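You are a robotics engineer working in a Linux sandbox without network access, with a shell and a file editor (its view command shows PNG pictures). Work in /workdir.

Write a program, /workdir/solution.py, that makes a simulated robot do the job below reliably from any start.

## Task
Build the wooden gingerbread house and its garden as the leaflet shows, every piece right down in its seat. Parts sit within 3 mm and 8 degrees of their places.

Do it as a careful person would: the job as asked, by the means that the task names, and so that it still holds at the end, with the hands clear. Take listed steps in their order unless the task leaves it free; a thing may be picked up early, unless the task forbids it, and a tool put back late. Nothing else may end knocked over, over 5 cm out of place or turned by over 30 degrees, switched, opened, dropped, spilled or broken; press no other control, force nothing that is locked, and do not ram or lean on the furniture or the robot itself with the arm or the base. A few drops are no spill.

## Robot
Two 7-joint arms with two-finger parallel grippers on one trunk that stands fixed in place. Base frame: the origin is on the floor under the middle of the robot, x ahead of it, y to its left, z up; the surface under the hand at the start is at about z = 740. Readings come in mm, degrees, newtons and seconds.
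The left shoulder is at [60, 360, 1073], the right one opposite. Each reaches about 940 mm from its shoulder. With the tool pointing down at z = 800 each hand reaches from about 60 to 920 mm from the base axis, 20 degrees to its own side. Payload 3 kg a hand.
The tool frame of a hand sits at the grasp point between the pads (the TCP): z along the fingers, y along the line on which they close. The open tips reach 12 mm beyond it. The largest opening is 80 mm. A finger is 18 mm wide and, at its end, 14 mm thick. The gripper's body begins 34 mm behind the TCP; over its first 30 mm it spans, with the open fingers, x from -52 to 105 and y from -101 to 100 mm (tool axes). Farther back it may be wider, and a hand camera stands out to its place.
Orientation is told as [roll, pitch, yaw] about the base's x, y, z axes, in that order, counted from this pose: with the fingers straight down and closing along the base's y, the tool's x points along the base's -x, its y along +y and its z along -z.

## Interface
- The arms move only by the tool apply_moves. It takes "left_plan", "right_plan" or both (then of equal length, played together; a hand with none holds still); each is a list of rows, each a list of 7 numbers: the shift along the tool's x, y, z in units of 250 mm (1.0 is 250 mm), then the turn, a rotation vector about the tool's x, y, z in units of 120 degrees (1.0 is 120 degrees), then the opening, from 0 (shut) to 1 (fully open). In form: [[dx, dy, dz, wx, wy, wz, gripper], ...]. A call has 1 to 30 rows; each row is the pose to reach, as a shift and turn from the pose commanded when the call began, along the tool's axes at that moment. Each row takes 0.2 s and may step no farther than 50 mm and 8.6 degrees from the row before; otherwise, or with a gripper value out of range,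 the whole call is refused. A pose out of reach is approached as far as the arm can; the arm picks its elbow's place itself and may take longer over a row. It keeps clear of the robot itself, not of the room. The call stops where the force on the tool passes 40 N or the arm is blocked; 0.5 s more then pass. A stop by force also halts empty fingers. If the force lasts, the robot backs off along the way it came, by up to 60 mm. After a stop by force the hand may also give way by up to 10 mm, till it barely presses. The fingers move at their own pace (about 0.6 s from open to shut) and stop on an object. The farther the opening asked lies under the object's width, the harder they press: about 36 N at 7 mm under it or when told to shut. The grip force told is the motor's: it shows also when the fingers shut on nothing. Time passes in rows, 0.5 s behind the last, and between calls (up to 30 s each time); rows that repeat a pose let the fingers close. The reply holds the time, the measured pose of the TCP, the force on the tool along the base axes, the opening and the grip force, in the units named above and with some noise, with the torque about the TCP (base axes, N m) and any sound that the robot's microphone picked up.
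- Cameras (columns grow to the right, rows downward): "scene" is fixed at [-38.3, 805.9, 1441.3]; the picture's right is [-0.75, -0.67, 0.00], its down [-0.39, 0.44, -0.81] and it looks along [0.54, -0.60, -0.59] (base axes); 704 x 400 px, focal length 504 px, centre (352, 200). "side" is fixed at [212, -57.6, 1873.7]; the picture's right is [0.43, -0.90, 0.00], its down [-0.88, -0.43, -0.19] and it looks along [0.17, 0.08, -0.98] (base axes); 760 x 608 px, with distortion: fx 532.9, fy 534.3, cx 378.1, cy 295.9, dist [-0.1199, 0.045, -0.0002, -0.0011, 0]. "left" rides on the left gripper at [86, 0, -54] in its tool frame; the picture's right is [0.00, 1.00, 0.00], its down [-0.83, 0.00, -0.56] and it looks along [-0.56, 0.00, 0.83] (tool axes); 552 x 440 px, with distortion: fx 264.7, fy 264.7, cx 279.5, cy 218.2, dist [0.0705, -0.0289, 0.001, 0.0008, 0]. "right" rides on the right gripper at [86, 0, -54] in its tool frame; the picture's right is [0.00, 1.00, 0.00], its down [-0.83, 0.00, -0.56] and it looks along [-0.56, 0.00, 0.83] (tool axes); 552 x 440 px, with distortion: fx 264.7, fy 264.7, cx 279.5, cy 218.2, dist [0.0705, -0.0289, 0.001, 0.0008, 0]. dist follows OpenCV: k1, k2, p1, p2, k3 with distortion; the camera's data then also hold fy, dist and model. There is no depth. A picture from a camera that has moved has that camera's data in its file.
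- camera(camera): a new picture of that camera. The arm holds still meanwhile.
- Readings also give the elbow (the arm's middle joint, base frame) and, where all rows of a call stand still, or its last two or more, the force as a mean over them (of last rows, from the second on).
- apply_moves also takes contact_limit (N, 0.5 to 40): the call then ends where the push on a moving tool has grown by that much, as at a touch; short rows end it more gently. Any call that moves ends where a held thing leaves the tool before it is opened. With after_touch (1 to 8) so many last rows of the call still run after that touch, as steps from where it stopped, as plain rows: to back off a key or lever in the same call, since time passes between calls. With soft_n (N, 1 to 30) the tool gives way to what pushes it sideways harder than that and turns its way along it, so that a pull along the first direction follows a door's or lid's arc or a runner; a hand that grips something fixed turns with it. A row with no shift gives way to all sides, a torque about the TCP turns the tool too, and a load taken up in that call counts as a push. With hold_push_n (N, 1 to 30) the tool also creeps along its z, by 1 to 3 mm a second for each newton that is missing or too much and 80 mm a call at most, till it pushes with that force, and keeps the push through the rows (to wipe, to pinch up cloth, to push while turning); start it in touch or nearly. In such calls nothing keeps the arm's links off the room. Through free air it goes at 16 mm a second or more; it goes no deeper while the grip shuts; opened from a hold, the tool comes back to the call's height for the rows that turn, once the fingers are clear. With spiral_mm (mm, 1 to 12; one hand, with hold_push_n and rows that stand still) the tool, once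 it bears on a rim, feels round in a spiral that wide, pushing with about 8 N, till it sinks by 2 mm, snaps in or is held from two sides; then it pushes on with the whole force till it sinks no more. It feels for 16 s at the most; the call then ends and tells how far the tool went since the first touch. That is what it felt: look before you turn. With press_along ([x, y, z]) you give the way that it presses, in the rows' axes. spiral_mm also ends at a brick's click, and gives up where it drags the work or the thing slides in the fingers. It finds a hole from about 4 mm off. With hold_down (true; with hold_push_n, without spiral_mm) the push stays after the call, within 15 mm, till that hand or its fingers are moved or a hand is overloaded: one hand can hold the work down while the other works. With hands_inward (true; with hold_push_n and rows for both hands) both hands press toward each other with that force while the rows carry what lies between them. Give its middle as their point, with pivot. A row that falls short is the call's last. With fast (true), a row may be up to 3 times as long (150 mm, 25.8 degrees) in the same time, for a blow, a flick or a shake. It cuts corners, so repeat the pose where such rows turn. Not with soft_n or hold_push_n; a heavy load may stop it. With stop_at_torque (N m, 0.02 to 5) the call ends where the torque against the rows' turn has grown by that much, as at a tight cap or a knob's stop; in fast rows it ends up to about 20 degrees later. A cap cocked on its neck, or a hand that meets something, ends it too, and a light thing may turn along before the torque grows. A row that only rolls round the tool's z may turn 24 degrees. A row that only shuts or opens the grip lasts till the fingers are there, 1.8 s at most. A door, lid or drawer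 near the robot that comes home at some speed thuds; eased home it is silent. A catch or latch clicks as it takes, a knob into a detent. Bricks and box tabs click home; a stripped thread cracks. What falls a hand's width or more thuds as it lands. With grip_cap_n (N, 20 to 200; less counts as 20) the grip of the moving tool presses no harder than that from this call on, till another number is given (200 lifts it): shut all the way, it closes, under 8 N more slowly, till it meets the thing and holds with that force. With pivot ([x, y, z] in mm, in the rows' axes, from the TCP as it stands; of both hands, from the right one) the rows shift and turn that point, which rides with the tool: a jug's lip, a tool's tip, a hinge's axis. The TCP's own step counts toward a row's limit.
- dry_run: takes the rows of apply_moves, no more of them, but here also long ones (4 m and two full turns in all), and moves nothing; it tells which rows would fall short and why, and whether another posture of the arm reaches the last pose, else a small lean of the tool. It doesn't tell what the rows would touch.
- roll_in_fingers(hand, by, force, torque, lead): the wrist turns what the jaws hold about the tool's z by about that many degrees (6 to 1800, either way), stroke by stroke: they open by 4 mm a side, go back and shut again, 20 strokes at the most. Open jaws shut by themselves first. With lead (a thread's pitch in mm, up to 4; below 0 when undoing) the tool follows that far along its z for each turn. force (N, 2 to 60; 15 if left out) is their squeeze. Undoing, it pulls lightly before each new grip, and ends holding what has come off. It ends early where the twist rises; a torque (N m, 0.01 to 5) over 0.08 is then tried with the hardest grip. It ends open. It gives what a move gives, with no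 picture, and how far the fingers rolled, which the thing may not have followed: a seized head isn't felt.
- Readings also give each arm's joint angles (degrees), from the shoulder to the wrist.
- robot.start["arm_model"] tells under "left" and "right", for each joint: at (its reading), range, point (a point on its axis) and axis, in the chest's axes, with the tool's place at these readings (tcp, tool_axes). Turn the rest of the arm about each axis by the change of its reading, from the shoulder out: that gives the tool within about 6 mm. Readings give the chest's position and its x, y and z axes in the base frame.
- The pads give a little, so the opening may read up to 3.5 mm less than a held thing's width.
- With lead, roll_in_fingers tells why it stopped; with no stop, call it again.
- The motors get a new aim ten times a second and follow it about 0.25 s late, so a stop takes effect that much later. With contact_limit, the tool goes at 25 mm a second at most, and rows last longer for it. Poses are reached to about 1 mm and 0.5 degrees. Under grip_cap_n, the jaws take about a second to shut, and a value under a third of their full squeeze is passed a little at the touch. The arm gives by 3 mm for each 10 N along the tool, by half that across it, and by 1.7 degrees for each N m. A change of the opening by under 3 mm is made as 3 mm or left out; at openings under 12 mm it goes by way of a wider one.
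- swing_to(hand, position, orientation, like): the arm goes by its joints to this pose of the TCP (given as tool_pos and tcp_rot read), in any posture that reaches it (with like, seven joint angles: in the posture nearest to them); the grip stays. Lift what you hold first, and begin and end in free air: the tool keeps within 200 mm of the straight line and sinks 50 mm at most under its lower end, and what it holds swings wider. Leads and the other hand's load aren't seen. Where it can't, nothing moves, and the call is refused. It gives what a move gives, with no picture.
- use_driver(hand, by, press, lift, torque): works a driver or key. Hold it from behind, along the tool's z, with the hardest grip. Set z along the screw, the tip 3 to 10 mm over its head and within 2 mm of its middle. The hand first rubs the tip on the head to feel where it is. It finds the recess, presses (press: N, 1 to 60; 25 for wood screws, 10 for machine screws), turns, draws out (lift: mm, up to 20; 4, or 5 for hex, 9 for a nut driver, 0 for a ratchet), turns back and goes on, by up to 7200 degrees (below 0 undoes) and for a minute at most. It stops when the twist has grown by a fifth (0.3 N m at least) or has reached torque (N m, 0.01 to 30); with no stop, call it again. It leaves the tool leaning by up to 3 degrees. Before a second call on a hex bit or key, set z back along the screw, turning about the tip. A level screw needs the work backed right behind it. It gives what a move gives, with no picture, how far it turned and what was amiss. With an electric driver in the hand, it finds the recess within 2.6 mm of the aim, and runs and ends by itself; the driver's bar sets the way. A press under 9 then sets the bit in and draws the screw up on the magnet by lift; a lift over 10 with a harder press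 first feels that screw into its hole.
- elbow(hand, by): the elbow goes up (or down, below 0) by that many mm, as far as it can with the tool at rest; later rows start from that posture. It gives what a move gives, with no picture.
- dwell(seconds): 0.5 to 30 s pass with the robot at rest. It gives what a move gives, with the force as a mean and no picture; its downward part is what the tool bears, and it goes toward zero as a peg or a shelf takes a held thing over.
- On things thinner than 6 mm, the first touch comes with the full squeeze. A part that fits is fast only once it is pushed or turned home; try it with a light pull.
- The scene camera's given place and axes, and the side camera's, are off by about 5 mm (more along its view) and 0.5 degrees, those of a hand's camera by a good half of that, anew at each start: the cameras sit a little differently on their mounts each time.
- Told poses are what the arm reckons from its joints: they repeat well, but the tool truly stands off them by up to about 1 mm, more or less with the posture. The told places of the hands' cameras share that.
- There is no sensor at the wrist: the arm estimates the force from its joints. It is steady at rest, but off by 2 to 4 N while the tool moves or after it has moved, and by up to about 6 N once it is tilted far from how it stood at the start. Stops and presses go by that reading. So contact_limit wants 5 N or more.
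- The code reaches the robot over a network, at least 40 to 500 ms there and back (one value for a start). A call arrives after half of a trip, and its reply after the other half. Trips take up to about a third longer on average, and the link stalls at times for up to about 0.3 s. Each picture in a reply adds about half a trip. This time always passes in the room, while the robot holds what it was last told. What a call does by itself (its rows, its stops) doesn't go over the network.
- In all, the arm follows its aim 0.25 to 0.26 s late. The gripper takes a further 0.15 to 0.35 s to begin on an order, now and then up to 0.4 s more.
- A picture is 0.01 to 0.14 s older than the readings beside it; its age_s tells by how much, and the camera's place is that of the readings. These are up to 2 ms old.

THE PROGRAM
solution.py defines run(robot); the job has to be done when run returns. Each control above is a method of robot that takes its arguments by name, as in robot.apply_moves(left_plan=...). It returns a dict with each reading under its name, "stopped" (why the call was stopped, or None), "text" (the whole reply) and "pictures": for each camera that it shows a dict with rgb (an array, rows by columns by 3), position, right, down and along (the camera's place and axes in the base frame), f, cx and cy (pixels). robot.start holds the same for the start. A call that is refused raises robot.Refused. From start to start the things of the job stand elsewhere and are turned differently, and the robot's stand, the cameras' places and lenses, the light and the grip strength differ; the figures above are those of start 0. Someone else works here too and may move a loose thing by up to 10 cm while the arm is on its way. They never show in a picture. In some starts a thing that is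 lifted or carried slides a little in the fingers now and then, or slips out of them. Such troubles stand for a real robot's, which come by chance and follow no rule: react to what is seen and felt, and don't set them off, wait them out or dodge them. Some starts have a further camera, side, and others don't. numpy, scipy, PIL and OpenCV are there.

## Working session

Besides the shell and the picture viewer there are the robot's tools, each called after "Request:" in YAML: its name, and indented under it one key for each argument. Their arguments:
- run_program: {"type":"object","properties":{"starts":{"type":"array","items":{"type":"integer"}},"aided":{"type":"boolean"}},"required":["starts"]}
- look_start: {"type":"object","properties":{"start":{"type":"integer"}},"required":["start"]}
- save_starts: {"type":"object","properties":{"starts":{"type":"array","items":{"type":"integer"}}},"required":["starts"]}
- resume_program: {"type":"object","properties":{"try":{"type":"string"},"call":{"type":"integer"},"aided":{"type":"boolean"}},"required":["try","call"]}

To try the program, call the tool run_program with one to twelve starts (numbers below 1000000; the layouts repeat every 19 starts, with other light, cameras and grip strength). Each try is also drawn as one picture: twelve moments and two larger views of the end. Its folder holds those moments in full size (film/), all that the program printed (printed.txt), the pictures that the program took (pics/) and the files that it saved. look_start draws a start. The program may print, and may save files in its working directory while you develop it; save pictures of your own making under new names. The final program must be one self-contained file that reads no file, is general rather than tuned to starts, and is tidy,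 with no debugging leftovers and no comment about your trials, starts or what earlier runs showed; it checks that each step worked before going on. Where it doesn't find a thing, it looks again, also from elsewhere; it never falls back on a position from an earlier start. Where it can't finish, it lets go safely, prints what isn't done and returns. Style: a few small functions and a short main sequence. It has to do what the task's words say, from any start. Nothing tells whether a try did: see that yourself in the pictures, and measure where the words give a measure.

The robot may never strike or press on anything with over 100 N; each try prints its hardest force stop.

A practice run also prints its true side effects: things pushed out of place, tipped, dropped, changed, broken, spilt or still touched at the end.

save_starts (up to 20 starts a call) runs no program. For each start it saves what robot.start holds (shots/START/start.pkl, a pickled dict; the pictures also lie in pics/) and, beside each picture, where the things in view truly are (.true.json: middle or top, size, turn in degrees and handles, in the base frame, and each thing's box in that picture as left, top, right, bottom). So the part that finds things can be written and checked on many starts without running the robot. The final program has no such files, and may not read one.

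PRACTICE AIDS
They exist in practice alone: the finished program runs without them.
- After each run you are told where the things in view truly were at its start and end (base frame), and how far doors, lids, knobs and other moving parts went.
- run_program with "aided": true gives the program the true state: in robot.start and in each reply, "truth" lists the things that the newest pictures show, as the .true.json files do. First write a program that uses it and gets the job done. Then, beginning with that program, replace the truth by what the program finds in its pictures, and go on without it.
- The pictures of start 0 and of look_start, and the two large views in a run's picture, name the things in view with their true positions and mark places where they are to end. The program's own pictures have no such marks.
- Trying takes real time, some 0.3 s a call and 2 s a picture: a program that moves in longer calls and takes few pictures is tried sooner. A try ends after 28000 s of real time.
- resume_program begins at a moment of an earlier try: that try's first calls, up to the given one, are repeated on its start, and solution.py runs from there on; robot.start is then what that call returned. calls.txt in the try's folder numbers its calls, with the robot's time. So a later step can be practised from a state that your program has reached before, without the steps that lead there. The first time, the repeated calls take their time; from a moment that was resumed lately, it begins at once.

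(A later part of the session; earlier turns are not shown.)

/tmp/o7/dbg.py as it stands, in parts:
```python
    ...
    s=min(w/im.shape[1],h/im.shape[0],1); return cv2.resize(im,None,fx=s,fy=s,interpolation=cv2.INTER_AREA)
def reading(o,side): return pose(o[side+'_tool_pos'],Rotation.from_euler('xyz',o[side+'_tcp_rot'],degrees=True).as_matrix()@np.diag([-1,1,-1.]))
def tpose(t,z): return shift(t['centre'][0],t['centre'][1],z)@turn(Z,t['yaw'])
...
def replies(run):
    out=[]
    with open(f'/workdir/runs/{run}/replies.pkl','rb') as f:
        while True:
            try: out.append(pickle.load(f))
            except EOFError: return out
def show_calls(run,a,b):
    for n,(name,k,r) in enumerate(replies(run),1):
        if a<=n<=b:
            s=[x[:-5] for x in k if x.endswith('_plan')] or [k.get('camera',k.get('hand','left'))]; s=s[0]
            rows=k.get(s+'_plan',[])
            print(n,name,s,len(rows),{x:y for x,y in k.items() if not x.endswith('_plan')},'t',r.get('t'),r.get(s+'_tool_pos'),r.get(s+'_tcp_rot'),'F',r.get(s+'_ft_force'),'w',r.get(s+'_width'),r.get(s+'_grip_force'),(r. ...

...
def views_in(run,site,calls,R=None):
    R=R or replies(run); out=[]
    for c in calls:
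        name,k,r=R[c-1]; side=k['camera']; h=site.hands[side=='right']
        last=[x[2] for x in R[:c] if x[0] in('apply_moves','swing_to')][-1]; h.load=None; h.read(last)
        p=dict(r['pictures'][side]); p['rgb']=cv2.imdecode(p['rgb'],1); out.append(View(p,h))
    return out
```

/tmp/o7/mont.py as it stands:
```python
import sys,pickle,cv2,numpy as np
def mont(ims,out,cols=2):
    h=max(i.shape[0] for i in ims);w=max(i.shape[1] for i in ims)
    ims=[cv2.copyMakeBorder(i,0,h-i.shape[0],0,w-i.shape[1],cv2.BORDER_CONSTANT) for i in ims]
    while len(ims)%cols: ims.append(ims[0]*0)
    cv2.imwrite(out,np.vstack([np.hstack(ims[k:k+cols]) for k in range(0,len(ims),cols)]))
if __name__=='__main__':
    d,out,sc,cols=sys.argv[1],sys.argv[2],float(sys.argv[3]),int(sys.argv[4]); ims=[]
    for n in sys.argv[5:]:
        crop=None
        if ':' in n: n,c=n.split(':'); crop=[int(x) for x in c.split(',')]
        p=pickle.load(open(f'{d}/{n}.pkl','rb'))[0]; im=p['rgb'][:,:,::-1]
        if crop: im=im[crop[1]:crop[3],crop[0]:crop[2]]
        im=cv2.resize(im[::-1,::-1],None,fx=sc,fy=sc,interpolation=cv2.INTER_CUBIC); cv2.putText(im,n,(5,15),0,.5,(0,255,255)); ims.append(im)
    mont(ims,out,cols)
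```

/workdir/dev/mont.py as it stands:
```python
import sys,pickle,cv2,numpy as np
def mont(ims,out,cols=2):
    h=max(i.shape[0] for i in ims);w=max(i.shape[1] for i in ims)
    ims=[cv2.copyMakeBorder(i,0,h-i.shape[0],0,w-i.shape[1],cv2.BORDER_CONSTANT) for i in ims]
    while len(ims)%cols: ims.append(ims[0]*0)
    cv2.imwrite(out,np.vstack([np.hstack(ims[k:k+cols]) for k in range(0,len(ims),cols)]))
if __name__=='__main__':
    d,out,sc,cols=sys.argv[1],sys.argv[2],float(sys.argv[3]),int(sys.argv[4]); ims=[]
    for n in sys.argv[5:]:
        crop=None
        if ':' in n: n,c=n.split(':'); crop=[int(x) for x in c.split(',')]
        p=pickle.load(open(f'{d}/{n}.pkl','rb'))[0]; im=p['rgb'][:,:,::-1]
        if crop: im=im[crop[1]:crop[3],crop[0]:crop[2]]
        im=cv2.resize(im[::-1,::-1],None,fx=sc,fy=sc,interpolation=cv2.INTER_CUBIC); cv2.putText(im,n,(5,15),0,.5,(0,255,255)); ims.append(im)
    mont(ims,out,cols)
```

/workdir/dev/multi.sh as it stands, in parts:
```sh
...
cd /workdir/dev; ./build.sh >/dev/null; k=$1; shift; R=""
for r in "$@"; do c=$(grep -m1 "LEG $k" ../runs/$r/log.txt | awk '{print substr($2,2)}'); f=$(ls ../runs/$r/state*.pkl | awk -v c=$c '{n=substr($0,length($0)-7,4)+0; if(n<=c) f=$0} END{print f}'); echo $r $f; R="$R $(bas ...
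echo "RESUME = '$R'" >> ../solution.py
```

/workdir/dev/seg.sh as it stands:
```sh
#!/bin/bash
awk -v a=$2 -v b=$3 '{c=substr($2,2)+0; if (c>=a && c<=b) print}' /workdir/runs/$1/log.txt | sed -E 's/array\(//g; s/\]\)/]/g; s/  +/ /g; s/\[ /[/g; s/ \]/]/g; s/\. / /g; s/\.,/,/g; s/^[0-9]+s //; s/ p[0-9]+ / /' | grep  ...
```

```bash
cd /workdir/dev; cat dbg.py | head -60; cat > t65.py <<'EOF'
from dbg import *
import sys
run=sys.argv[1]
R=replies('../runs/'+run) if 'replies' in globals() else None
for i,(name,k,r) in enumerate(R):
    if name!='apply_moves': continue
    for s in ('left','right'):
        if s+'_plan' in k:
            f=np.array(r[s+'_ft_force'])
            if np.linalg.norm(f)>float(sys.argv[2]): print(i+1,s,r[s+'_tool_pos'],f,len(k[s+'_plan']),{a:b for a,b in k.items() if 'plan' not in a},(r['stopped'] or '')[:60])
EOF
OMP_NUM_THREADS=1 python t65.py 029_start31 4
```

```text
import pickle,json,sys,time,os
def note(*a,**k):
    if VERBOSE: print(*a)
VERBOSE=False; OFFSET=0
def dump_state(s): pass
for f in ('p1_geo','p2_models','p3_vision','p4_arm','p5_plan','p6_site','p7_task'):
    if os.path.exists(f'/workdir/dev/{f}.py'): exec(compile(open(f'/workdir/dev/{f}.py').read(),f'/workdir/dev/{f}.py','exec'))
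from mont import mont
np.set_printoptions(precision=2,suppress=True,linewidth=170)
def load(run,n): return pickle.load(open(f'/workdir/runs/{run}/{n}.pkl','rb'))
def truth(i): return json.load(open(f'/workdir/shots/{i%19}/pics/000_scene.true.json'))['things']
def overlay(view,items,sc=3,crop=True,others=(),fingers=True,pad=25):
    im=cv2.resize(view.image[:,:,::-1].astype(np.uint8),None,fx=sc,fy=sc,interpolation=cv2.INTER_CUBIC); allp=[]
    for shape,T in items:
        idx=visible_edges(shape,T,view,others)
        if not len(idx): continue
        px=view.project(apply(inverse(view.camera)@T,shape.edges[idx])); allp.append(px)
        _,_,_,off,st=match_edges(shape,T,view,idx,1.5)
        for p,o,s in zip(px,off,st):
            cv2.circle(im,(int((p[0]+.5)*sc*8-4),int((p[1]+.5)*sc*8-4)),9 if sc>1.5 else 4,(0,255,0) if abs(o)<1 and s>.4 else (255,0,255),-1,cv2.LINE_AA,3)
    if crop and allp:
        a=np.concatenate(allp); lo=(np.maximum(a.min(0)-pad,0)*sc).astype(int); hi=((a.max(0)+pad)*sc).astype(int); im=im[lo[1]:hi[1],lo[0]:hi[0]]
    return np.ascontiguousarray(im[::-1,::-1])
def fitin(im,w,h):
    s=min(w/im.shape[1],h/im.shape[0],1); return cv2.resize(im,None,fx=s,fy=s,interpolation=cv2.INTER_AREA)
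def reading(o,side): return pose(o[side+'_tool_pos'],Rotation.from_euler('xyz',o[side+'_tcp_rot'],degrees=True).as_matrix()@np.diag([-1,1,-1.]))
def tpose(t,z): return shift(t['centre'][0],t['centre'][1],z)@turn(Z,t['yaw'])
def true_decks(i):
    t=truth(i); B=tpose(t[0],758)
    c=np.mean([x['centre'] for x in t[1:5]],0); d=np.subtract(t[4]['centre'],t[1]['centre']); Tr=shift(c[0],c[1],758)@turn(Z,np.degrees(np.arctan2(d[1],d[0])))@shift(y=-35)
    c=np.mean([x['centre'] for x in t[5:9]],0); d=np.subtract(t[8]['centre'],t[5]['centre']); Rk=shift(c[0],c[1],758)@turn(Z,np.degrees(np.arctan2(d[1],d[0]))-90)
    return B,Tr,Rk

class H:
    def __init__(s,mount=MOUNT,width=80): s.mount=mount; s.width=width; s.tint=np.array([-.165,.205]); s.offset=pose()
def survey_views(i):
    hs={'left':H(),'right':H()}; vs={'left':[],'right':[]}
    for s,p,o in load(f'005_start{i}','survey'): vs[s].append(View(p,hs[s]))
    return hs,vs
def replies(run):
    out=[]
    with open(f'/workdir/runs/{run}/replies.pkl','rb') as f:
        while True:
            try: out.append(pickle.load(f))
            except EOFError: return out
def show_calls(run,a,b):
    for n,(name,k,r) in enumerate(replies(run),1):
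        if a<=n<=b:
            s=[x[:-5] for x in k if x.endswith('_plan')] or [k.get('camera',k.get('hand','left'))]; s=s[0]
            rows=k.get(s+'_plan',[])
            print(n,name,s,len(rows),{x:y for x,y in k.items() if not x.endswith('_plan')},'t',r.get('t'),r.get(s+'_tool_pos'),r.get(s+'_tcp_rot'),'F',r.get(s+'_ft_force'),'w',r.get(s+'_width'),r.get(s+'_grip_force'),(r.get('stopped') or '')[:70])

_d=open('/workdir/dev/d_debug.py').read(); exec(_d[_d.index('def _all'):_d.index('def load_state')])
class Dry:
    def __init__(s,run): s.start=pickle.load(open(f'/workdir/runs/{run}/start.pkl','rb'))
    def dry_run(s,**k): return {'text':''}
    Refused=KeyError
def site_at(run,call=None):
    import glob
    f=sorted(glob.glob(f'/workdir/runs/{run}/state*.pkl')); f=f[0] if call is None else [x for x in f if int(x[-8:-4])<=call][-1]
```

```bash
cd /workdir/dev; sed -i "s#replies('../runs/'+run)#replies(run)#" t65.py; OMP_NUM_THREADS=1 python t65.py 029_start31 4 | cut -c1-200
```

```text
(no output)
```

```bash
cd /workdir/dev; OMP_NUM_THREADS=1 python t65.py 029_start31 2.5 | cut -c1-200; echo; OMP_NUM_THREADS=1 python t65.py 028_start31 4 | awk '$1>420' | cut -c1-220
```

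```text
31 right [650.6, -261.1, 870.0] [ 0.5  2.6 -0.6] 22 {} 
43 right [612.9, -414.7, 817.6] [-0.1  0.2 -2.7] 5 {} 
66 left [612.3, 10.5, 949.3] [-1.1  1.4 -2.3] 22 {} 
90 left [470.3, 40.8, 788.7] [-0.7  1.  -2.9] 3 {'contact_limit': 15} 
108 right [544.5, -125.6, 806.1] [ 1.2  0.7 -2.3] 5 {'contact_limit': 20} 
109 right [544.7, -125.8, 825.9] [ 1.   0.4 -2.4] 2 {} 
132 right [542.4, -276.3, 812.1] [ 1.   1.3 -2. ] 3 {} 
139 right [541.5, -276.3, 813.9] [ 0.2  0.1 -3.7] 2 {} 
141 right [527.2, -96.7, 871.4] [ 0.5 -0.7 -2.4] 22 {} 
145 right [465.3, -20.1, 799.3] [-1.   1.8 -1.6] 3 {} 
154 right [464.2, -20.4, 835.2] [-1.3  0.5 -2.1] 3 {} 
158 right [401.3, -539.2, 1080.8] [-1.8  1.4 -2. ] 8 {} 
169 left [566.2, 89.2, 1015.6] [-1.4 -1.9 -1.8] 18 {} 
199 right [444.6, -504.7, 1073.6] [ 1.5  1.3 -1.6] 22 {} 

511 right [506.3, 95.7, 786.7] [-1.6 -2.9 10.1] 5 {'hold_push_n': 10, 'press_along': [0.6044966697524448, -0.00023426182093047384, 0.7966076332665933]} 
518 right [507.0, 95.0, 787.0] [-0.8 -0.3  8.8] 5 {'hold_push_n': 10, 'press_along': [0.6019579635930733, -0.007546654948022892, 0.7984921152177867]} 
```

Request:
run_program:
  starts: [50,35,36,37]

```text
start 50: the program ran to its end; ended at 1111 s after 761 calls; force stops 0; side effects: none; picture: runs/030_start50/film.png
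truly, at the start (base frame, mm): snowy base board middle [553.0, 68.0, 749.0], turned -90.0 degrees; grooved corner post middle [615.0, -113.0, 787.0], turned -91.0 degrees; grooved corner post middle [614.0, -173.0, 787.0], turned -91.0 degrees; grooved corner post middle [613.0, -233.0, 787.0], turned -91.0 degrees; grooved corner post middle [612.0, -293.0, 787.0], turned -91.0 degrees; window wall middle [571.0, 336.0, 788.0], turned -98.0 degrees; window wall middle [620.0, 330.0, 788.0], turned -98.0 degrees; door gable middle [670.0, 323.0, 809.0], turned -98.0 degrees; door gable middle [719.0, 317.0, 809.0], turned -98.0 degrees; white ridge beam middle [393.0, -159.0, 753.0], turned 17.0 degrees; roof panel middle [429.0, 337.0, 756.0], turned -61.0 degrees; roof panel middle [576.0, 579.0, 756.0], turned -52.0 degrees; red chimney middle [558.0, -400.0, 763.0], turned 7.0 degrees; wooden lollipop middle [685.0, -154.0, 791.0], turned -91.0 degrees; wooden lollipop middle [683.0, -254.0, 791.0], turned -91.0 degrees; wooden gumdrop middle [719.0, 39.0, 756.0], turned 95.0 degrees
truly, at the end (base frame, mm): snowy base board middle [553.0, 68.0, 749.0], turned -90.0 degrees; grooved corner post middle [633.0, 123.0, 787.0], turned 179.0 degrees; grooved corner post middle [633.0, 13.0, 787.0], turned -180.0 degrees; grooved corner post middle [543.0, 123.0, 787.0], turned -180.0 degrees; grooved corner post middle [543.0, 13.0, 787.0], turned -90.0 degrees; window wall middle [589.0, 123.0, 801.0], turned 0.0 degrees; window wall middle [589.0, 13.0, 801.0], turned 180.0 degrees; door gable middle [633.0, 68.0, 822.0], turned -90.0 degrees; door gable middle [543.0, 68.0, 822.0], turned 90.0 degrees; white ridge beam middle [589.0, 68.0, 883.0], turned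 90.0 degrees; roof panel middle [588.0, 18.0, 868.0], turned 90.0 degrees; roof panel middle [589.0, 117.0, 868.0], turned -90.0 degrees; red chimney middle [589.0, 68.0, 908.0], turned 0.0 degrees; wooden lollipop middle [508.0, 174.0, 791.0], turned -90.0 degrees; wooden lollipop middle [508.0, -38.0, 791.0], turned -90.0 degrees; wooden gumdrop middle [470.0, 95.0, 762.0], turned -20.0 degrees
The house and its garden are built.

start 35: the program ran to its end; ended at 1542 s after 942 calls; force stops 0; side effects: none; picture: runs/030_start35/film.png
truly, at the start (base frame, mm): snowy base board middle [507.0, -19.0, 749.0], turned -89.0 degrees; grooved corner post middle [467.0, -266.0, 787.0], turned -86.0 degrees; grooved corner post middle [471.0, -326.0, 787.0], turned -86.0 degrees; grooved corner post middle [475.0, -386.0, 787.0], turned -86.0 degrees; grooved corner post middle [480.0, -445.0, 787.0], turned -86.0 degrees; window wall middle [479.0, 228.0, 788.0], turned -88.0 degrees; window wall middle [529.0, 230.0, 788.0], turned -88.0 degrees; door gable middle [579.0, 232.0, 809.0], turned -88.0 degrees; door gable middle [629.0, 234.0, 809.0], turned -88.0 degrees; white ridge beam middle [366.0, -21.0, 753.0], turned 7.0 degrees; roof panel middle [364.0, 195.0, 756.0], turned -5.0 degrees; roof panel middle [340.0, 339.0, 756.0], turned 9.0 degrees; red chimney middle [670.0, -343.0, 763.0], turned 52.0 degrees; wooden lollipop middle [540.0, -301.0, 791.0], turned -86.0 degrees; wooden lollipop middle [547.0, -401.0, 791.0], turned -86.0 degrees; wooden gumdrop middle [292.0, -159.0, 756.0], turned 4.0 degrees
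truly, at the end (base frame, mm): snowy base board middle [507.0, -19.0, 749.0], turned -89.0 degrees; grooved corner post middle [587.0, 37.0, 787.0], turned 91.0 degrees; grooved corner post middle [588.0, -73.0, 787.0], turned 91.0 degrees; grooved corner post middle [496.0, 36.0, 787.0], turned -89.0 degrees; grooved corner post middle [498.0, -74.0, 787.0], turned -89.0 degrees; window wall middle [541.0, 37.0, 801.0], turned 1.0 degrees; window wall middle [544.0, -73.0, 801.0], turned -179.0 degrees; door gable middle [587.0, -18.0, 822.0], turned -89.0 degrees; door gable middle [497.0, -18.0, 822.0], turned -89.0 degrees; white ridge beam middle [543.0, -18.0, 883.0], turned -90.0 degrees; roof panel middle [543.0, -68.0, 868.0], turned 90.0 degrees; roof panel middle [544.0, 35.0, 872.0], turned -91.0 degrees; red chimney middle [543.0, -18.0, 908.0], turned 1.0 degrees; wooden lollipop middle [461.0, 86.0, 791.0], turned -89.0 degrees; wooden lollipop middle [464.0, -125.0, 791.0], turned 91.0 degrees; wooden gumdrop middle [425.0, -48.0, 762.0], turned 145.0 degrees
Trying again: the post slipped out of the fingers.
Trying again: the post slipped out of the fingers.
Trying again: the gumdrop slipped out of the fingers.
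The house and its garden are built.

start 36: the program ran to its end; ended at 1384 s after 829 calls; force stops 0; side effects: none; picture: runs/030_start36/film.png
truly, at the start (base frame, mm): snowy base board middle [648.0, -4.0, 749.0], turned 174.0 degrees; grooved corner post middle [653.0, -183.0, 787.0], turned -83.0 degrees; grooved corner post middle [660.0, -243.0, 787.0], turned -83.0 degrees; grooved corner post middle [668.0, -302.0, 787.0], turned -83.0 degrees; grooved corner post middle [675.0, -362.0, 787.0], turned -83.0 degrees; window wall middle [644.0, 289.0, 788.0], turned -89.0 degrees; window wall middle [694.0, 290.0, 788.0], turned -89.0 degrees; door gable middle [744.0, 291.0, 809.0], turned -89.0 degrees; door gable middle [794.0, 292.0, 809.0], turned -89.0 degrees; white ridge beam middle [455.0, -50.0, 753.0], turned 22.0 degrees; roof panel middle [508.0, 235.0, 756.0], turned 23.0 degrees; roof panel middle [598.0, 427.0, 756.0], turned 104.0 degrees; red chimney middle [782.0, -158.0, 751.0], turned 66.0 degrees; wooden lollipop middle [727.0, -214.0, 791.0], turned -83.0 degrees; wooden lollipop middle [740.0, -313.0, 791.0], turned -83.0 degrees; wooden gumdrop middle [449.0, -255.0, 756.0], turned 31.0 degrees
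truly, at the end (base frame, mm): snowy base board middle [648.0, -4.0, 749.0], turned 174.0 degrees; grooved corner post middle [693.0, -89.0, 787.0], turned -96.0 degrees; grooved corner post middle [584.0, -78.0, 787.0], turned 82.0 degrees; grooved corner post middle [703.0, 1.0, 787.0], turned -96.0 degrees; grooved corner post middle [594.0, 12.0, 787.0], turned 84.0 degrees; window wall middle [698.0, -45.0, 801.0], turned -96.0 degrees; window wall middle [589.0, -33.0, 801.0], turned 84.0 degrees; door gable middle [639.0, -84.0, 822.0], turned -6.0 degrees; door gable middle [648.0, 7.0, 822.0], turned -6.0 degrees; white ridge beam middle [643.0, -38.0, 883.0], turned -6.0 degrees; roof panel middle [594.0, -33.0, 868.0], turned -6.0 degrees; roof panel middle [698.0, -46.0, 871.0], turned 168.0 degrees; red chimney middle [643.0, -38.0, 908.0], turned 85.0 degrees; wooden lollipop middle [758.0, 32.0, 791.0], turned 174.0 degrees; wooden lollipop middle [547.0, 52.0, 791.0], turned -6.0 degrees; wooden gumdrop middle [626.0, 46.0, 762.0], turned -84.0 degrees
The house and its garden are built.

start 37: the program ran to its end; ended at 1469 s after 971 calls; force stops 0; side effects: none; picture: runs/030_start37/film.png
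truly, at the start (base frame, mm): snowy base board middle [665.0, 94.0, 749.0], turned -80.0 degrees; grooved corner post middle [644.0, -130.0, 787.0], turned -92.0 degrees; grooved corner post middle [641.0, -190.0, 787.0], turned -92.0 degrees; grooved corner post middle [639.0, -250.0, 787.0], turned -92.0 degrees; grooved corner post middle [637.0, -310.0, 787.0], turned -92.0 degrees; window wall middle [651.0, 377.0, 788.0], turned -85.0 degrees; window wall middle [701.0, 381.0, 788.0], turned -85.0 degrees; door gable middle [751.0, 385.0, 809.0], turned -85.0 degrees; door gable middle [801.0, 389.0, 809.0], turned -85.0 degrees; white ridge beam middle [490.0, -5.0, 753.0], turned -10.0 degrees; roof panel middle [481.0, 325.0, 756.0], turned 170.0 degrees; roof panel middle [506.0, 478.0, 756.0], turned 179.0 degrees; red chimney middle [578.0, -456.0, 763.0], turned -80.0 degrees; wooden lollipop middle [712.0, -173.0, 791.0], turned -92.0 degrees; wooden lollipop middle [708.0, -273.0, 791.0], turned -92.0 degrees; wooden gumdrop middle [426.0, 174.0, 756.0], turned -84.0 degrees
truly, at the end (base frame, mm): snowy base board middle [665.0, 94.0, 749.0], turned -80.0 degrees; grooved corner post middle [733.0, 163.0, 787.0], turned -80.0 degrees; grooved corner post middle [753.0, 54.0, 787.0], turned 12.0 degrees; grooved corner post middle [645.0, 147.0, 787.0], turned -80.0 degrees; grooved corner post middle [664.0, 38.0, 787.0], turned 100.0 degrees; window wall middle [688.0, 155.0, 801.0], turned 10.0 degrees; window wall middle [708.0, 46.0, 801.0], turned 10.0 degrees; door gable middle [743.0, 109.0, 822.0], turned -80.0 degrees; door gable middle [654.0, 93.0, 822.0], turned -80.0 degrees; white ridge beam middle [698.0, 101.0, 883.0],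 turned 100.0 degrees; roof panel middle [707.0, 52.0, 868.0], turned -80.0 degrees; roof panel middle [689.0, 150.0, 868.0], turned -80.0 degrees; red chimney middle [698.0, 101.0, 908.0], turned -81.0 degrees; wooden lollipop middle [601.0, 190.0, 791.0], turned -80.0 degrees; wooden lollipop middle [639.0, -18.0, 791.0], turned -80.0 degrees; wooden gumdrop middle [613.0, 112.0, 762.0], turned -14.0 degrees
Trying again: the chimney does not go in.
Trying again: the chimney slipped out of the fingers.
Trying again: the fingers missed the gumdrop.
Trying again: the gumdrop is not where it was.
Trying again: the fence slipped out of the fingers.
The house and its garden are built.
```

```bash
cd /workdir/dev; for s in 35 36; do echo == $s; ./seg.sh 030_start$s 0 2000 'follow' 200 | grep -E 'roof|gable|beam|chimney' | grep -v -E 'search|ahead' | tail -75; done
```

```text
== 35
c403 pushed gable True [-0.1 0.6 -0.46 -0.16 0.03 0.07] 
c407 refit gable [0.47 0.36 -0.22 0.62 -0.05 0.04] 0.82 #129
c407 left gable 0.82 1 [0.47 0.36 0 0.62 -0.05 0.04] 
c408 LEG gable left 0.0 6 0.25 [0 0 108 0 -0 0.] goal 
c413 refit gable [0.48 0.39 -0.18 0.25 -0.32 -0.01] 0.8 #131
c415 refit gable [0.13 -0.16 -0.48 -0.11 -0.12 0.04] 0.77 #133
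c415 refit gable [-0.14 0.09 -0.52 0.06 0.08 -0.] 0.81 #135
c419 gripped gable 5.7 [0.04 -0 0.05 0.04 0.01 -0.01] 
c425 load gable [0.12 -0.05 0.31 -0.03 -0.13 -0.09] 0.91 still 0.91 #136
c427 load gable [0.2 -0.05 0.31 -0.02 -0.07 -0.09] 0.91 still 0.91 #138
c432 pushed gable True [0.41 -0.12 0.44 -0.18 -0.31 0.23] 
c436 refit gable [-0.04 0.54 -0.26 0.09 -0.02 0.1] 0.86 #141
c436 left gable 0.86 1 [-0.04 0.54 -0 0.09 -0.02 0.1] 
c437 LEG beam left 0.0 14 0.25 [0 0 13 0 -0 90.] goal 
c442 refit beam [-0.04 0.4 -0.29 -0.05 0.03 0.05] 0.94 #142
c444 refit beam [0.14 -0.08 -0.3 0.01 -0 0.01] 0.94 #143
c444 refit beam [-0.04 0.07 -0.33 -0 -0.01 0.01] 0.96 #144
c448 gripped beam 13.8 [-0.1 -0.02 -0.31 0.15 -0.09 -0.02] 
c454 load beam [0.06 -0.08 -0.19 -0.01 -0.06 -0.06] 0.96 still 0.96 #145
c454 refit gable [0.06 -0.77 -0.14 -0.47 0.05 -0.05] 0.73 #147
c454 refit gable [0.08 -0.02 -0.2 0.13 -0.05 0.18] 0.89 #148
c456 load beam [0.06 -0.08 -0.22 -0.03 -0.05 -0.05] 0.98 still 0.98 #149
c456 refit gable [-0.04 -0.28 0.03 -0.19 0.01 0.02] 0.7 #151
c456 refit gable [-0.15 0.15 -0.14 0.06 -0.01 0.08] 0.81 #152
c460 pushed beam True [-0.26 -0.88 -1.26 -0.33 0.13 0.16] 
c464 refit beam [0.13 -0.53 -0.71 -0.42 0.02 0.32] 0.93 #154
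c464 left beam 0.93 1 [0.12 -0.53 0 -0.42 0.02 0.32] 
c469 LEG roof right 2.7 18 2 [-2.46 -0 23.05 -0 15.12 -0.] goal 
c475 refit roof [0.7 -0.13 0.12 -0.02 0.12 -0.1] 0.92 #155
c477 refit roof [0.26 0.19 0.17 0.03 -0.05 0.03] 0.91 #156
c477 refit roof [-0.14 -0.07 0.09 -0 0.07 -0.01] 0.92 #157
c481 gripped roof 17.1 [0.06 0.01 0.53 0.08 0.02 -0.14] 
c484 load roof [0.31 0.02 -0.03 0.11 -0.02 -0.07] 0.97 still 0.97 #158
c488 load roof [0.01 -0.02 0 -0.03 0.02 -0.02] 0.94 still 0.94 #159
c488 refit gable [-0.27 -0.05 -0.01 -0.24 0.15 -0.24] 0.69 #161
c488 refit gable [-0.21 0.07 -0.02 0.12 0.19 -0.4] 0.77 #162
c490 load roof [0 0 -0.01 0 0.02 0.02] 0.91 still 0.91 #163
c490 refit gable [-0.54 0.2 -0.05 0.21 0.24 0.18] 0.67 #165
c490 refit gable [-0.07 -0.46 0.04 -0.35 0.03 0.01] 0.71 #166
c494 pushed roof True [-0.15 -0.95 -0.4 -0.07 0.1 -0.14] 
c495 load roof [-0.01 -0.02 -0.08 -0.22 -0.06 0.09] 0.93 still 0.93 #167
c499 refit roof [-0.51 -0.5 0.28 -0.04 -0.14 -0.13] 0.93 #169
c499 left roof 0.93 1 [-0.47 -0.5 0.33 -0.04 -0.14 -0.13] 
c500 LEG roof right 2.7 18 2 [-2.47 0 23.05 -23.52 -0 -178.46] goal 
c505 refit roof [-0.12 -0.11 0.08 0.09 -0.06 -0.03] 0.93 #170
c507 refit roof [0.09 0.12 0.03 -0 -0.02 0.] 0.92 #171
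c507 refit roof [-0.05 -0.06 -0.03 0.02 -0.01 -0.01] 0.93 #172
c511 gripped roof 17.1 [-0.12 -0.09 -0.05 0.01 0.08 0.09] 
c514 load roof [0.28 0.03 0.17 0.08 0.12 0.04] 0.92 still 0.92 #173
c518 load roof [0.01 -0.01 0.01 -0.02 0.02 0.01] 0.92 still 0.92 #174
c518 refit gable [-0.07 0.13 0.01 0.13 -0.04 0.09] 0.7 #176
c518 refit gable [0.06 -0.16 0.05 0.2 -0.13 0.26] 0.77 #177
c520 load roof [0.01 0.06 -0.01 0 0.01 -0.01] 0.94 still 0.94 #178
c520 refit gable [-0.22 -0.24 0.09 -0.02 0.04 0.04] 0.64 #180
c520 refit gable [-0.53 -0.19 0 -0.03 0.2 -0.35] 0.55 #181
c524 pushed roof True [-0.2 0.56 0.72 -0.1 -0.02 -0.45] 
c525 load roof [0.06 -0.05 -0.05 0.01 -0.1 -0.02] 0.92 still 0.92 #182
c529 refit roof [-0.87 0.16 0.31 0.14 0.05 -0.21] 0.92 #184
c529 left roof 0.92 1 [-0.73 0.16 0.51 0.14 0.05 -0.21] 
c530 LEG chimney right 0.0 24 0.25 [0 0 30 0 -0 0.] goal 
c535 refit chimney [0.78 0.75 -0.83 0 -0 0.6] 0.78 #185
c537 refit chimney [0.38 -0.34 -0.25 -0.01 0.01 -0.11] 0.73 #186
c537 refit chimney [-0.33 0.07 0.02 -0 0.02 -0.16] 0.77 #187
c541 gripped chimney 23.5 [0.32 0.1 -0.27 0.14 -0.24 -0.05] 
c547 load chimney [-0.22 -0 0.25 0.08 0.03 0.02] 0.83 still 0.83 #188
c547 refit beam [0.14 -0.28 -0.03 -0.07 0.05 -0.15] 0.9 #190
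c549 load chimney [-0.11 0 0.22 0.07 -0.01 -0.04] 0.76 still 0.76 #191
c549 refit beam [0.08 0.14 -0.22 0.18 0.2 0.03] 0.94 #193
c553 pushed chimney True [0.93 0.39 -1.36 0.01 -0.16 0.08] 
c557 refit chimney [0.1 -0.04 -0.65 0.24 -0.3 0.05] 0.72 #195
c557 left chimney 0.72 1 [0.1 -0.04 0 0.24 -0.3 0.05] 
c940 refit roof [-0.06 0.11 -0.08 0.35 -0.22 0.01] 0.9 #306
c940 refit roof [0.2 0.79 0.28 -0.11 -0.04 0.03] 0.38 #307
c940 refit beam [0.14 0.16 -0.31 0.59 -0.36 0.01] 0.88 #308
c940 refit chimney [-0.28 0.04 -0.04 -0.01 0.29 0.17] 0.75 #309
== 36
c311 LEG beam left 0.0 14 0.25 [0 0 13 0 -0 90.] goal 
c316 refit beam [0.48 0.46 -0.11 0.01 0.21 -0.06] 0.94 #113
c318 refit beam [0.23 -0.17 -0.52 0.02 0.01 0.01] 0.93 #114
c318 refit beam [-0.06 0.24 -0.54 -0.01 -0.01 0.03] 0.95 #115
c322 gripped beam 13.7 [0.16 0.23 -0.23 0.06 -0.09 0.14] 
c328 load beam [0.19 -0.08 -0.22 -0.03 0.27 0.03] 0.82 still 0.82 #116
c328 refit gable [-0.42 -0.48 -0.27 -0.21 0.03 -0.1] 0.82 #118
c328 refit gable [0.14 0.07 -0.27 0.11 -0.24 0.05] 0.71 #119
c330 load beam [0.2 -0.04 -0.3 -0.05 0.19 -0.] 0.88 still 0.88 #120
c330 refit gable [-0.05 0.11 -0.38 0.36 0.09 -0.07] 0.74 #122
c330 refit gable [-0.39 -0.17 -0.61 0.06 0.08 -0.07] 0.77 #123
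c333 pushed beam False [-0.66 1.43 6.62 0.74 0.36 -0.02] 
c334 felt beam [-1.06 1.19 5.12 0.74 0.46 0.08] 
c337 load beam [0.02 -0.02 0.18 -0.01 -0.8 -0.01] 0.86 still 0.86 #124
c337 refit gable [0.09 0.03 -0.4 0.11 -0.11 0.2] 0.8 #126
c337 refit gable [-0.12 -0.06 -0.39 0.06 0.01 0.03] 0.78 #127
c341 pushed beam True [-0.45 0.39 -1.12 -0.5 0.26 -0.01] 
c346 refit beam [0.21 -0.3 -0.49 -0.51 0.02 0.06] 0.89 #129
c346 left beam 0.89 1 [0.21 -0.3 0 -0.51 0.02 0.06] 
c347 LEG roof left 2.7 18 2 [-2.47 -0 23.05 -23.5 -0 -178.46] goal 
c352 refit roof [-0.14 -0 -0.64 0.01 -0.16 -0.13] 0.9 #130
c354 refit roof [0.14 0.21 -0.36 0.05 -0.03 -0.] 0.88 #131
c354 refit roof [-0 -0.07 -0.45 0.01 -0.07 -0.02] 0.89 #132
c358 gripped roof 16.8 [0.68 0.06 0.27 0.08 0.07 0.17] 
c361 load roof [-0.04 0 -0.13 0.02 0.21 0.03] 0.88 still 0.88 #133
c365 load roof [-0.01 0.01 0.01 -0 0.01 -0.03] 0.86 still 0.86 #134
c365 refit gable [0.1 -0.59 -0.02 -0.41 0.22 -0.07] 0.71 #136
c365 refit gable [-0.51 0.28 -0.13 0.1 0.3 0.16] 0.79 #137
c367 load roof [0.01 0 -0.01 0 -0.02 -0.01] 0.87 still 0.87 #138
c367 refit gable [0.21 0.05 -0.05 -0.01 -0.15 -0.08] 0.67 #140
c367 refit gable [0.26 -0.47 -0.09 -0.29 -0.19 0.1] 0.75 #141
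c371 pushed roof True [0.42 -0.65 -0.34 0.04 -0.01 0.08] 
c372 load roof [0.04 0 -0.05 0.01 0.23 0.02] 0.86 still 0.86 #142
c376 refit roof [-0.76 0.52 -0.32 -0.03 -0.5 -0.1] 0.83 #144
c376 left roof 0.83 1 [-0.36 0.52 0.25 -0.03 -0.5 -0.1] 
c377 LEG roof left 3.5 18 2 [0.9 -0.52 23.45 -7.34 -27.39 -29.39] goal 
c382 refit roof [0.66 -1.13 -0.19 -0.06 0.13 0.39] 0.91 #145
c384 refit roof [0.15 -0.13 -0.25 -0.04 -0.09 -0.06] 0.87 #146
c384 refit roof [-0.1 0.07 -0.15 0.04 0.09 0.04] 0.9 #147
c388 gripped roof 16.8 [0.08 -1.02 -0 -0.04 -0.26 0.] 
c391 load roof [-0.55 0.01 0.03 0.39 0.04 0.08] 0.84 still 0.84 #148
c395 load roof [-0.09 -0.01 -0.07 -0.07 -0.19 0.01] 0.83 still 0.83 #149
c395 refit gable [0.85 0.24 0.08 0.15 -0.56 0.3] 0.79 #151
c395 refit gable [0.18 -0.03 0.01 -0.07 -0.24 -0.07] 0.75 #152
c397 load roof [0 0 -0.06 -0.14 -0.13 -0.03] 0.85 still 0.85 #153
c397 refit gable [0.17 -0.17 0.01 -0.05 0.05 0.56] 0.7 #155
c397 refit gable [0.29 0.23 0.02 0.18 -0.06 0.46] 0.63 #156
c401 pushed roof True [0.28 0.28 -0.29 0.12 0 0.07] 
c402 load roof [0.06 -0.01 -0.03 0.07 -0.31 -0.05] 0.79 still 0.79 #157
c406 refit roof [1.53 0.56 -0.49 0.2 0.11 -0.1] 0.81 #159
c406 left roof 0.81 1 [0.79 0.56 0.56 0.2 0.11 -0.1] 
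c411 LEG chimney right 5.3 29 20.0 [-3.13 0.75 28.97 -13.57 -85.19 14.58] spot 
c416 refit chimney [0.56 -0.3 0.37 -0.45 0.02 0.05] 0.73 #160
c418 refit chimney [-0.19 -0.35 -0.39 0.05 0 0.01] 0.74 #161
c418 refit chimney [0.26 0.17 0.32 0.08 -0.01 -0.02] 0.72 #162
c422 gripped chimney 24.1 [-0.17 -0.41 0.37 0.2 0.05 -0.28] 
c433 refit chimney [2.3 -2.15 -2.17 -6.97 0.06 0.53] 0.74 #163
c434 LEG chimney right 5.8 24 2 [-6.48 0 29.77 -0 -46.02 0.] goal 
c439 refit chimney [-0.35 -0.16 -0.84 -0.57 -0 0.01] 0.74 #164
c441 refit chimney [0.23 0.05 -0.36 -0.08 -0 0.01] 0.74 #165
c441 refit chimney [0.18 -0.02 0.09 0.06 0 -0.] 0.77 #166
c445 gripped chimney 23.4 [0.18 -0.38 0.09 0.01 0.05 -0.16] 
c448 load chimney [-0.03 0 0 0.07 -0.91 -0.01] 0.85 still 0.85 #167
c453 load chimney [-0.01 0.03 -0.1 0.48 -0.78 0.47] 0.79 still 0.79 #168
c453 refit beam [-0.44 -0.24 -0.24 0.45 0.37 -0.42] 0.83 #170
c455 load chimney [0.03 0.03 -0.05 -0.17 -0.36 -0.27] 0.82 still 0.82 #171
c455 refit beam [-0.51 -0.08 -0.43 0.26 0.32 0.36] 0.83 #173
c459 pushed chimney True [1.01 0.42 -0.3 -0.04 -0.09 -0.13] 
c460 load chimney [-0.07 0.01 -0.05 -0 -1.25 -0.15] 0.73 still 0.73 #174
c464 refit chimney [0.06 0 -0.19 -0.29 0.97 0.1] 0.73 #176
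c464 left chimney 0.73 1 [0.06 0 0 -0.29 0.97 0.1] 
c827 refit roof [0.34 0.17 0.25 0.17 0.22 -0.13] 0.88 #290
c827 refit roof [0.05 -0.14 -0.04 -0.97 -0.82 -0.31] 0.33 #291
c827 refit beam [0.13 -0.07 -0.33 -0.41 -0.22 0.21] 0.91 #292
c827 refit chimney [0.5 -0.43 -0.06 -0.03 -1.39 0.84] 0.77 #293
```

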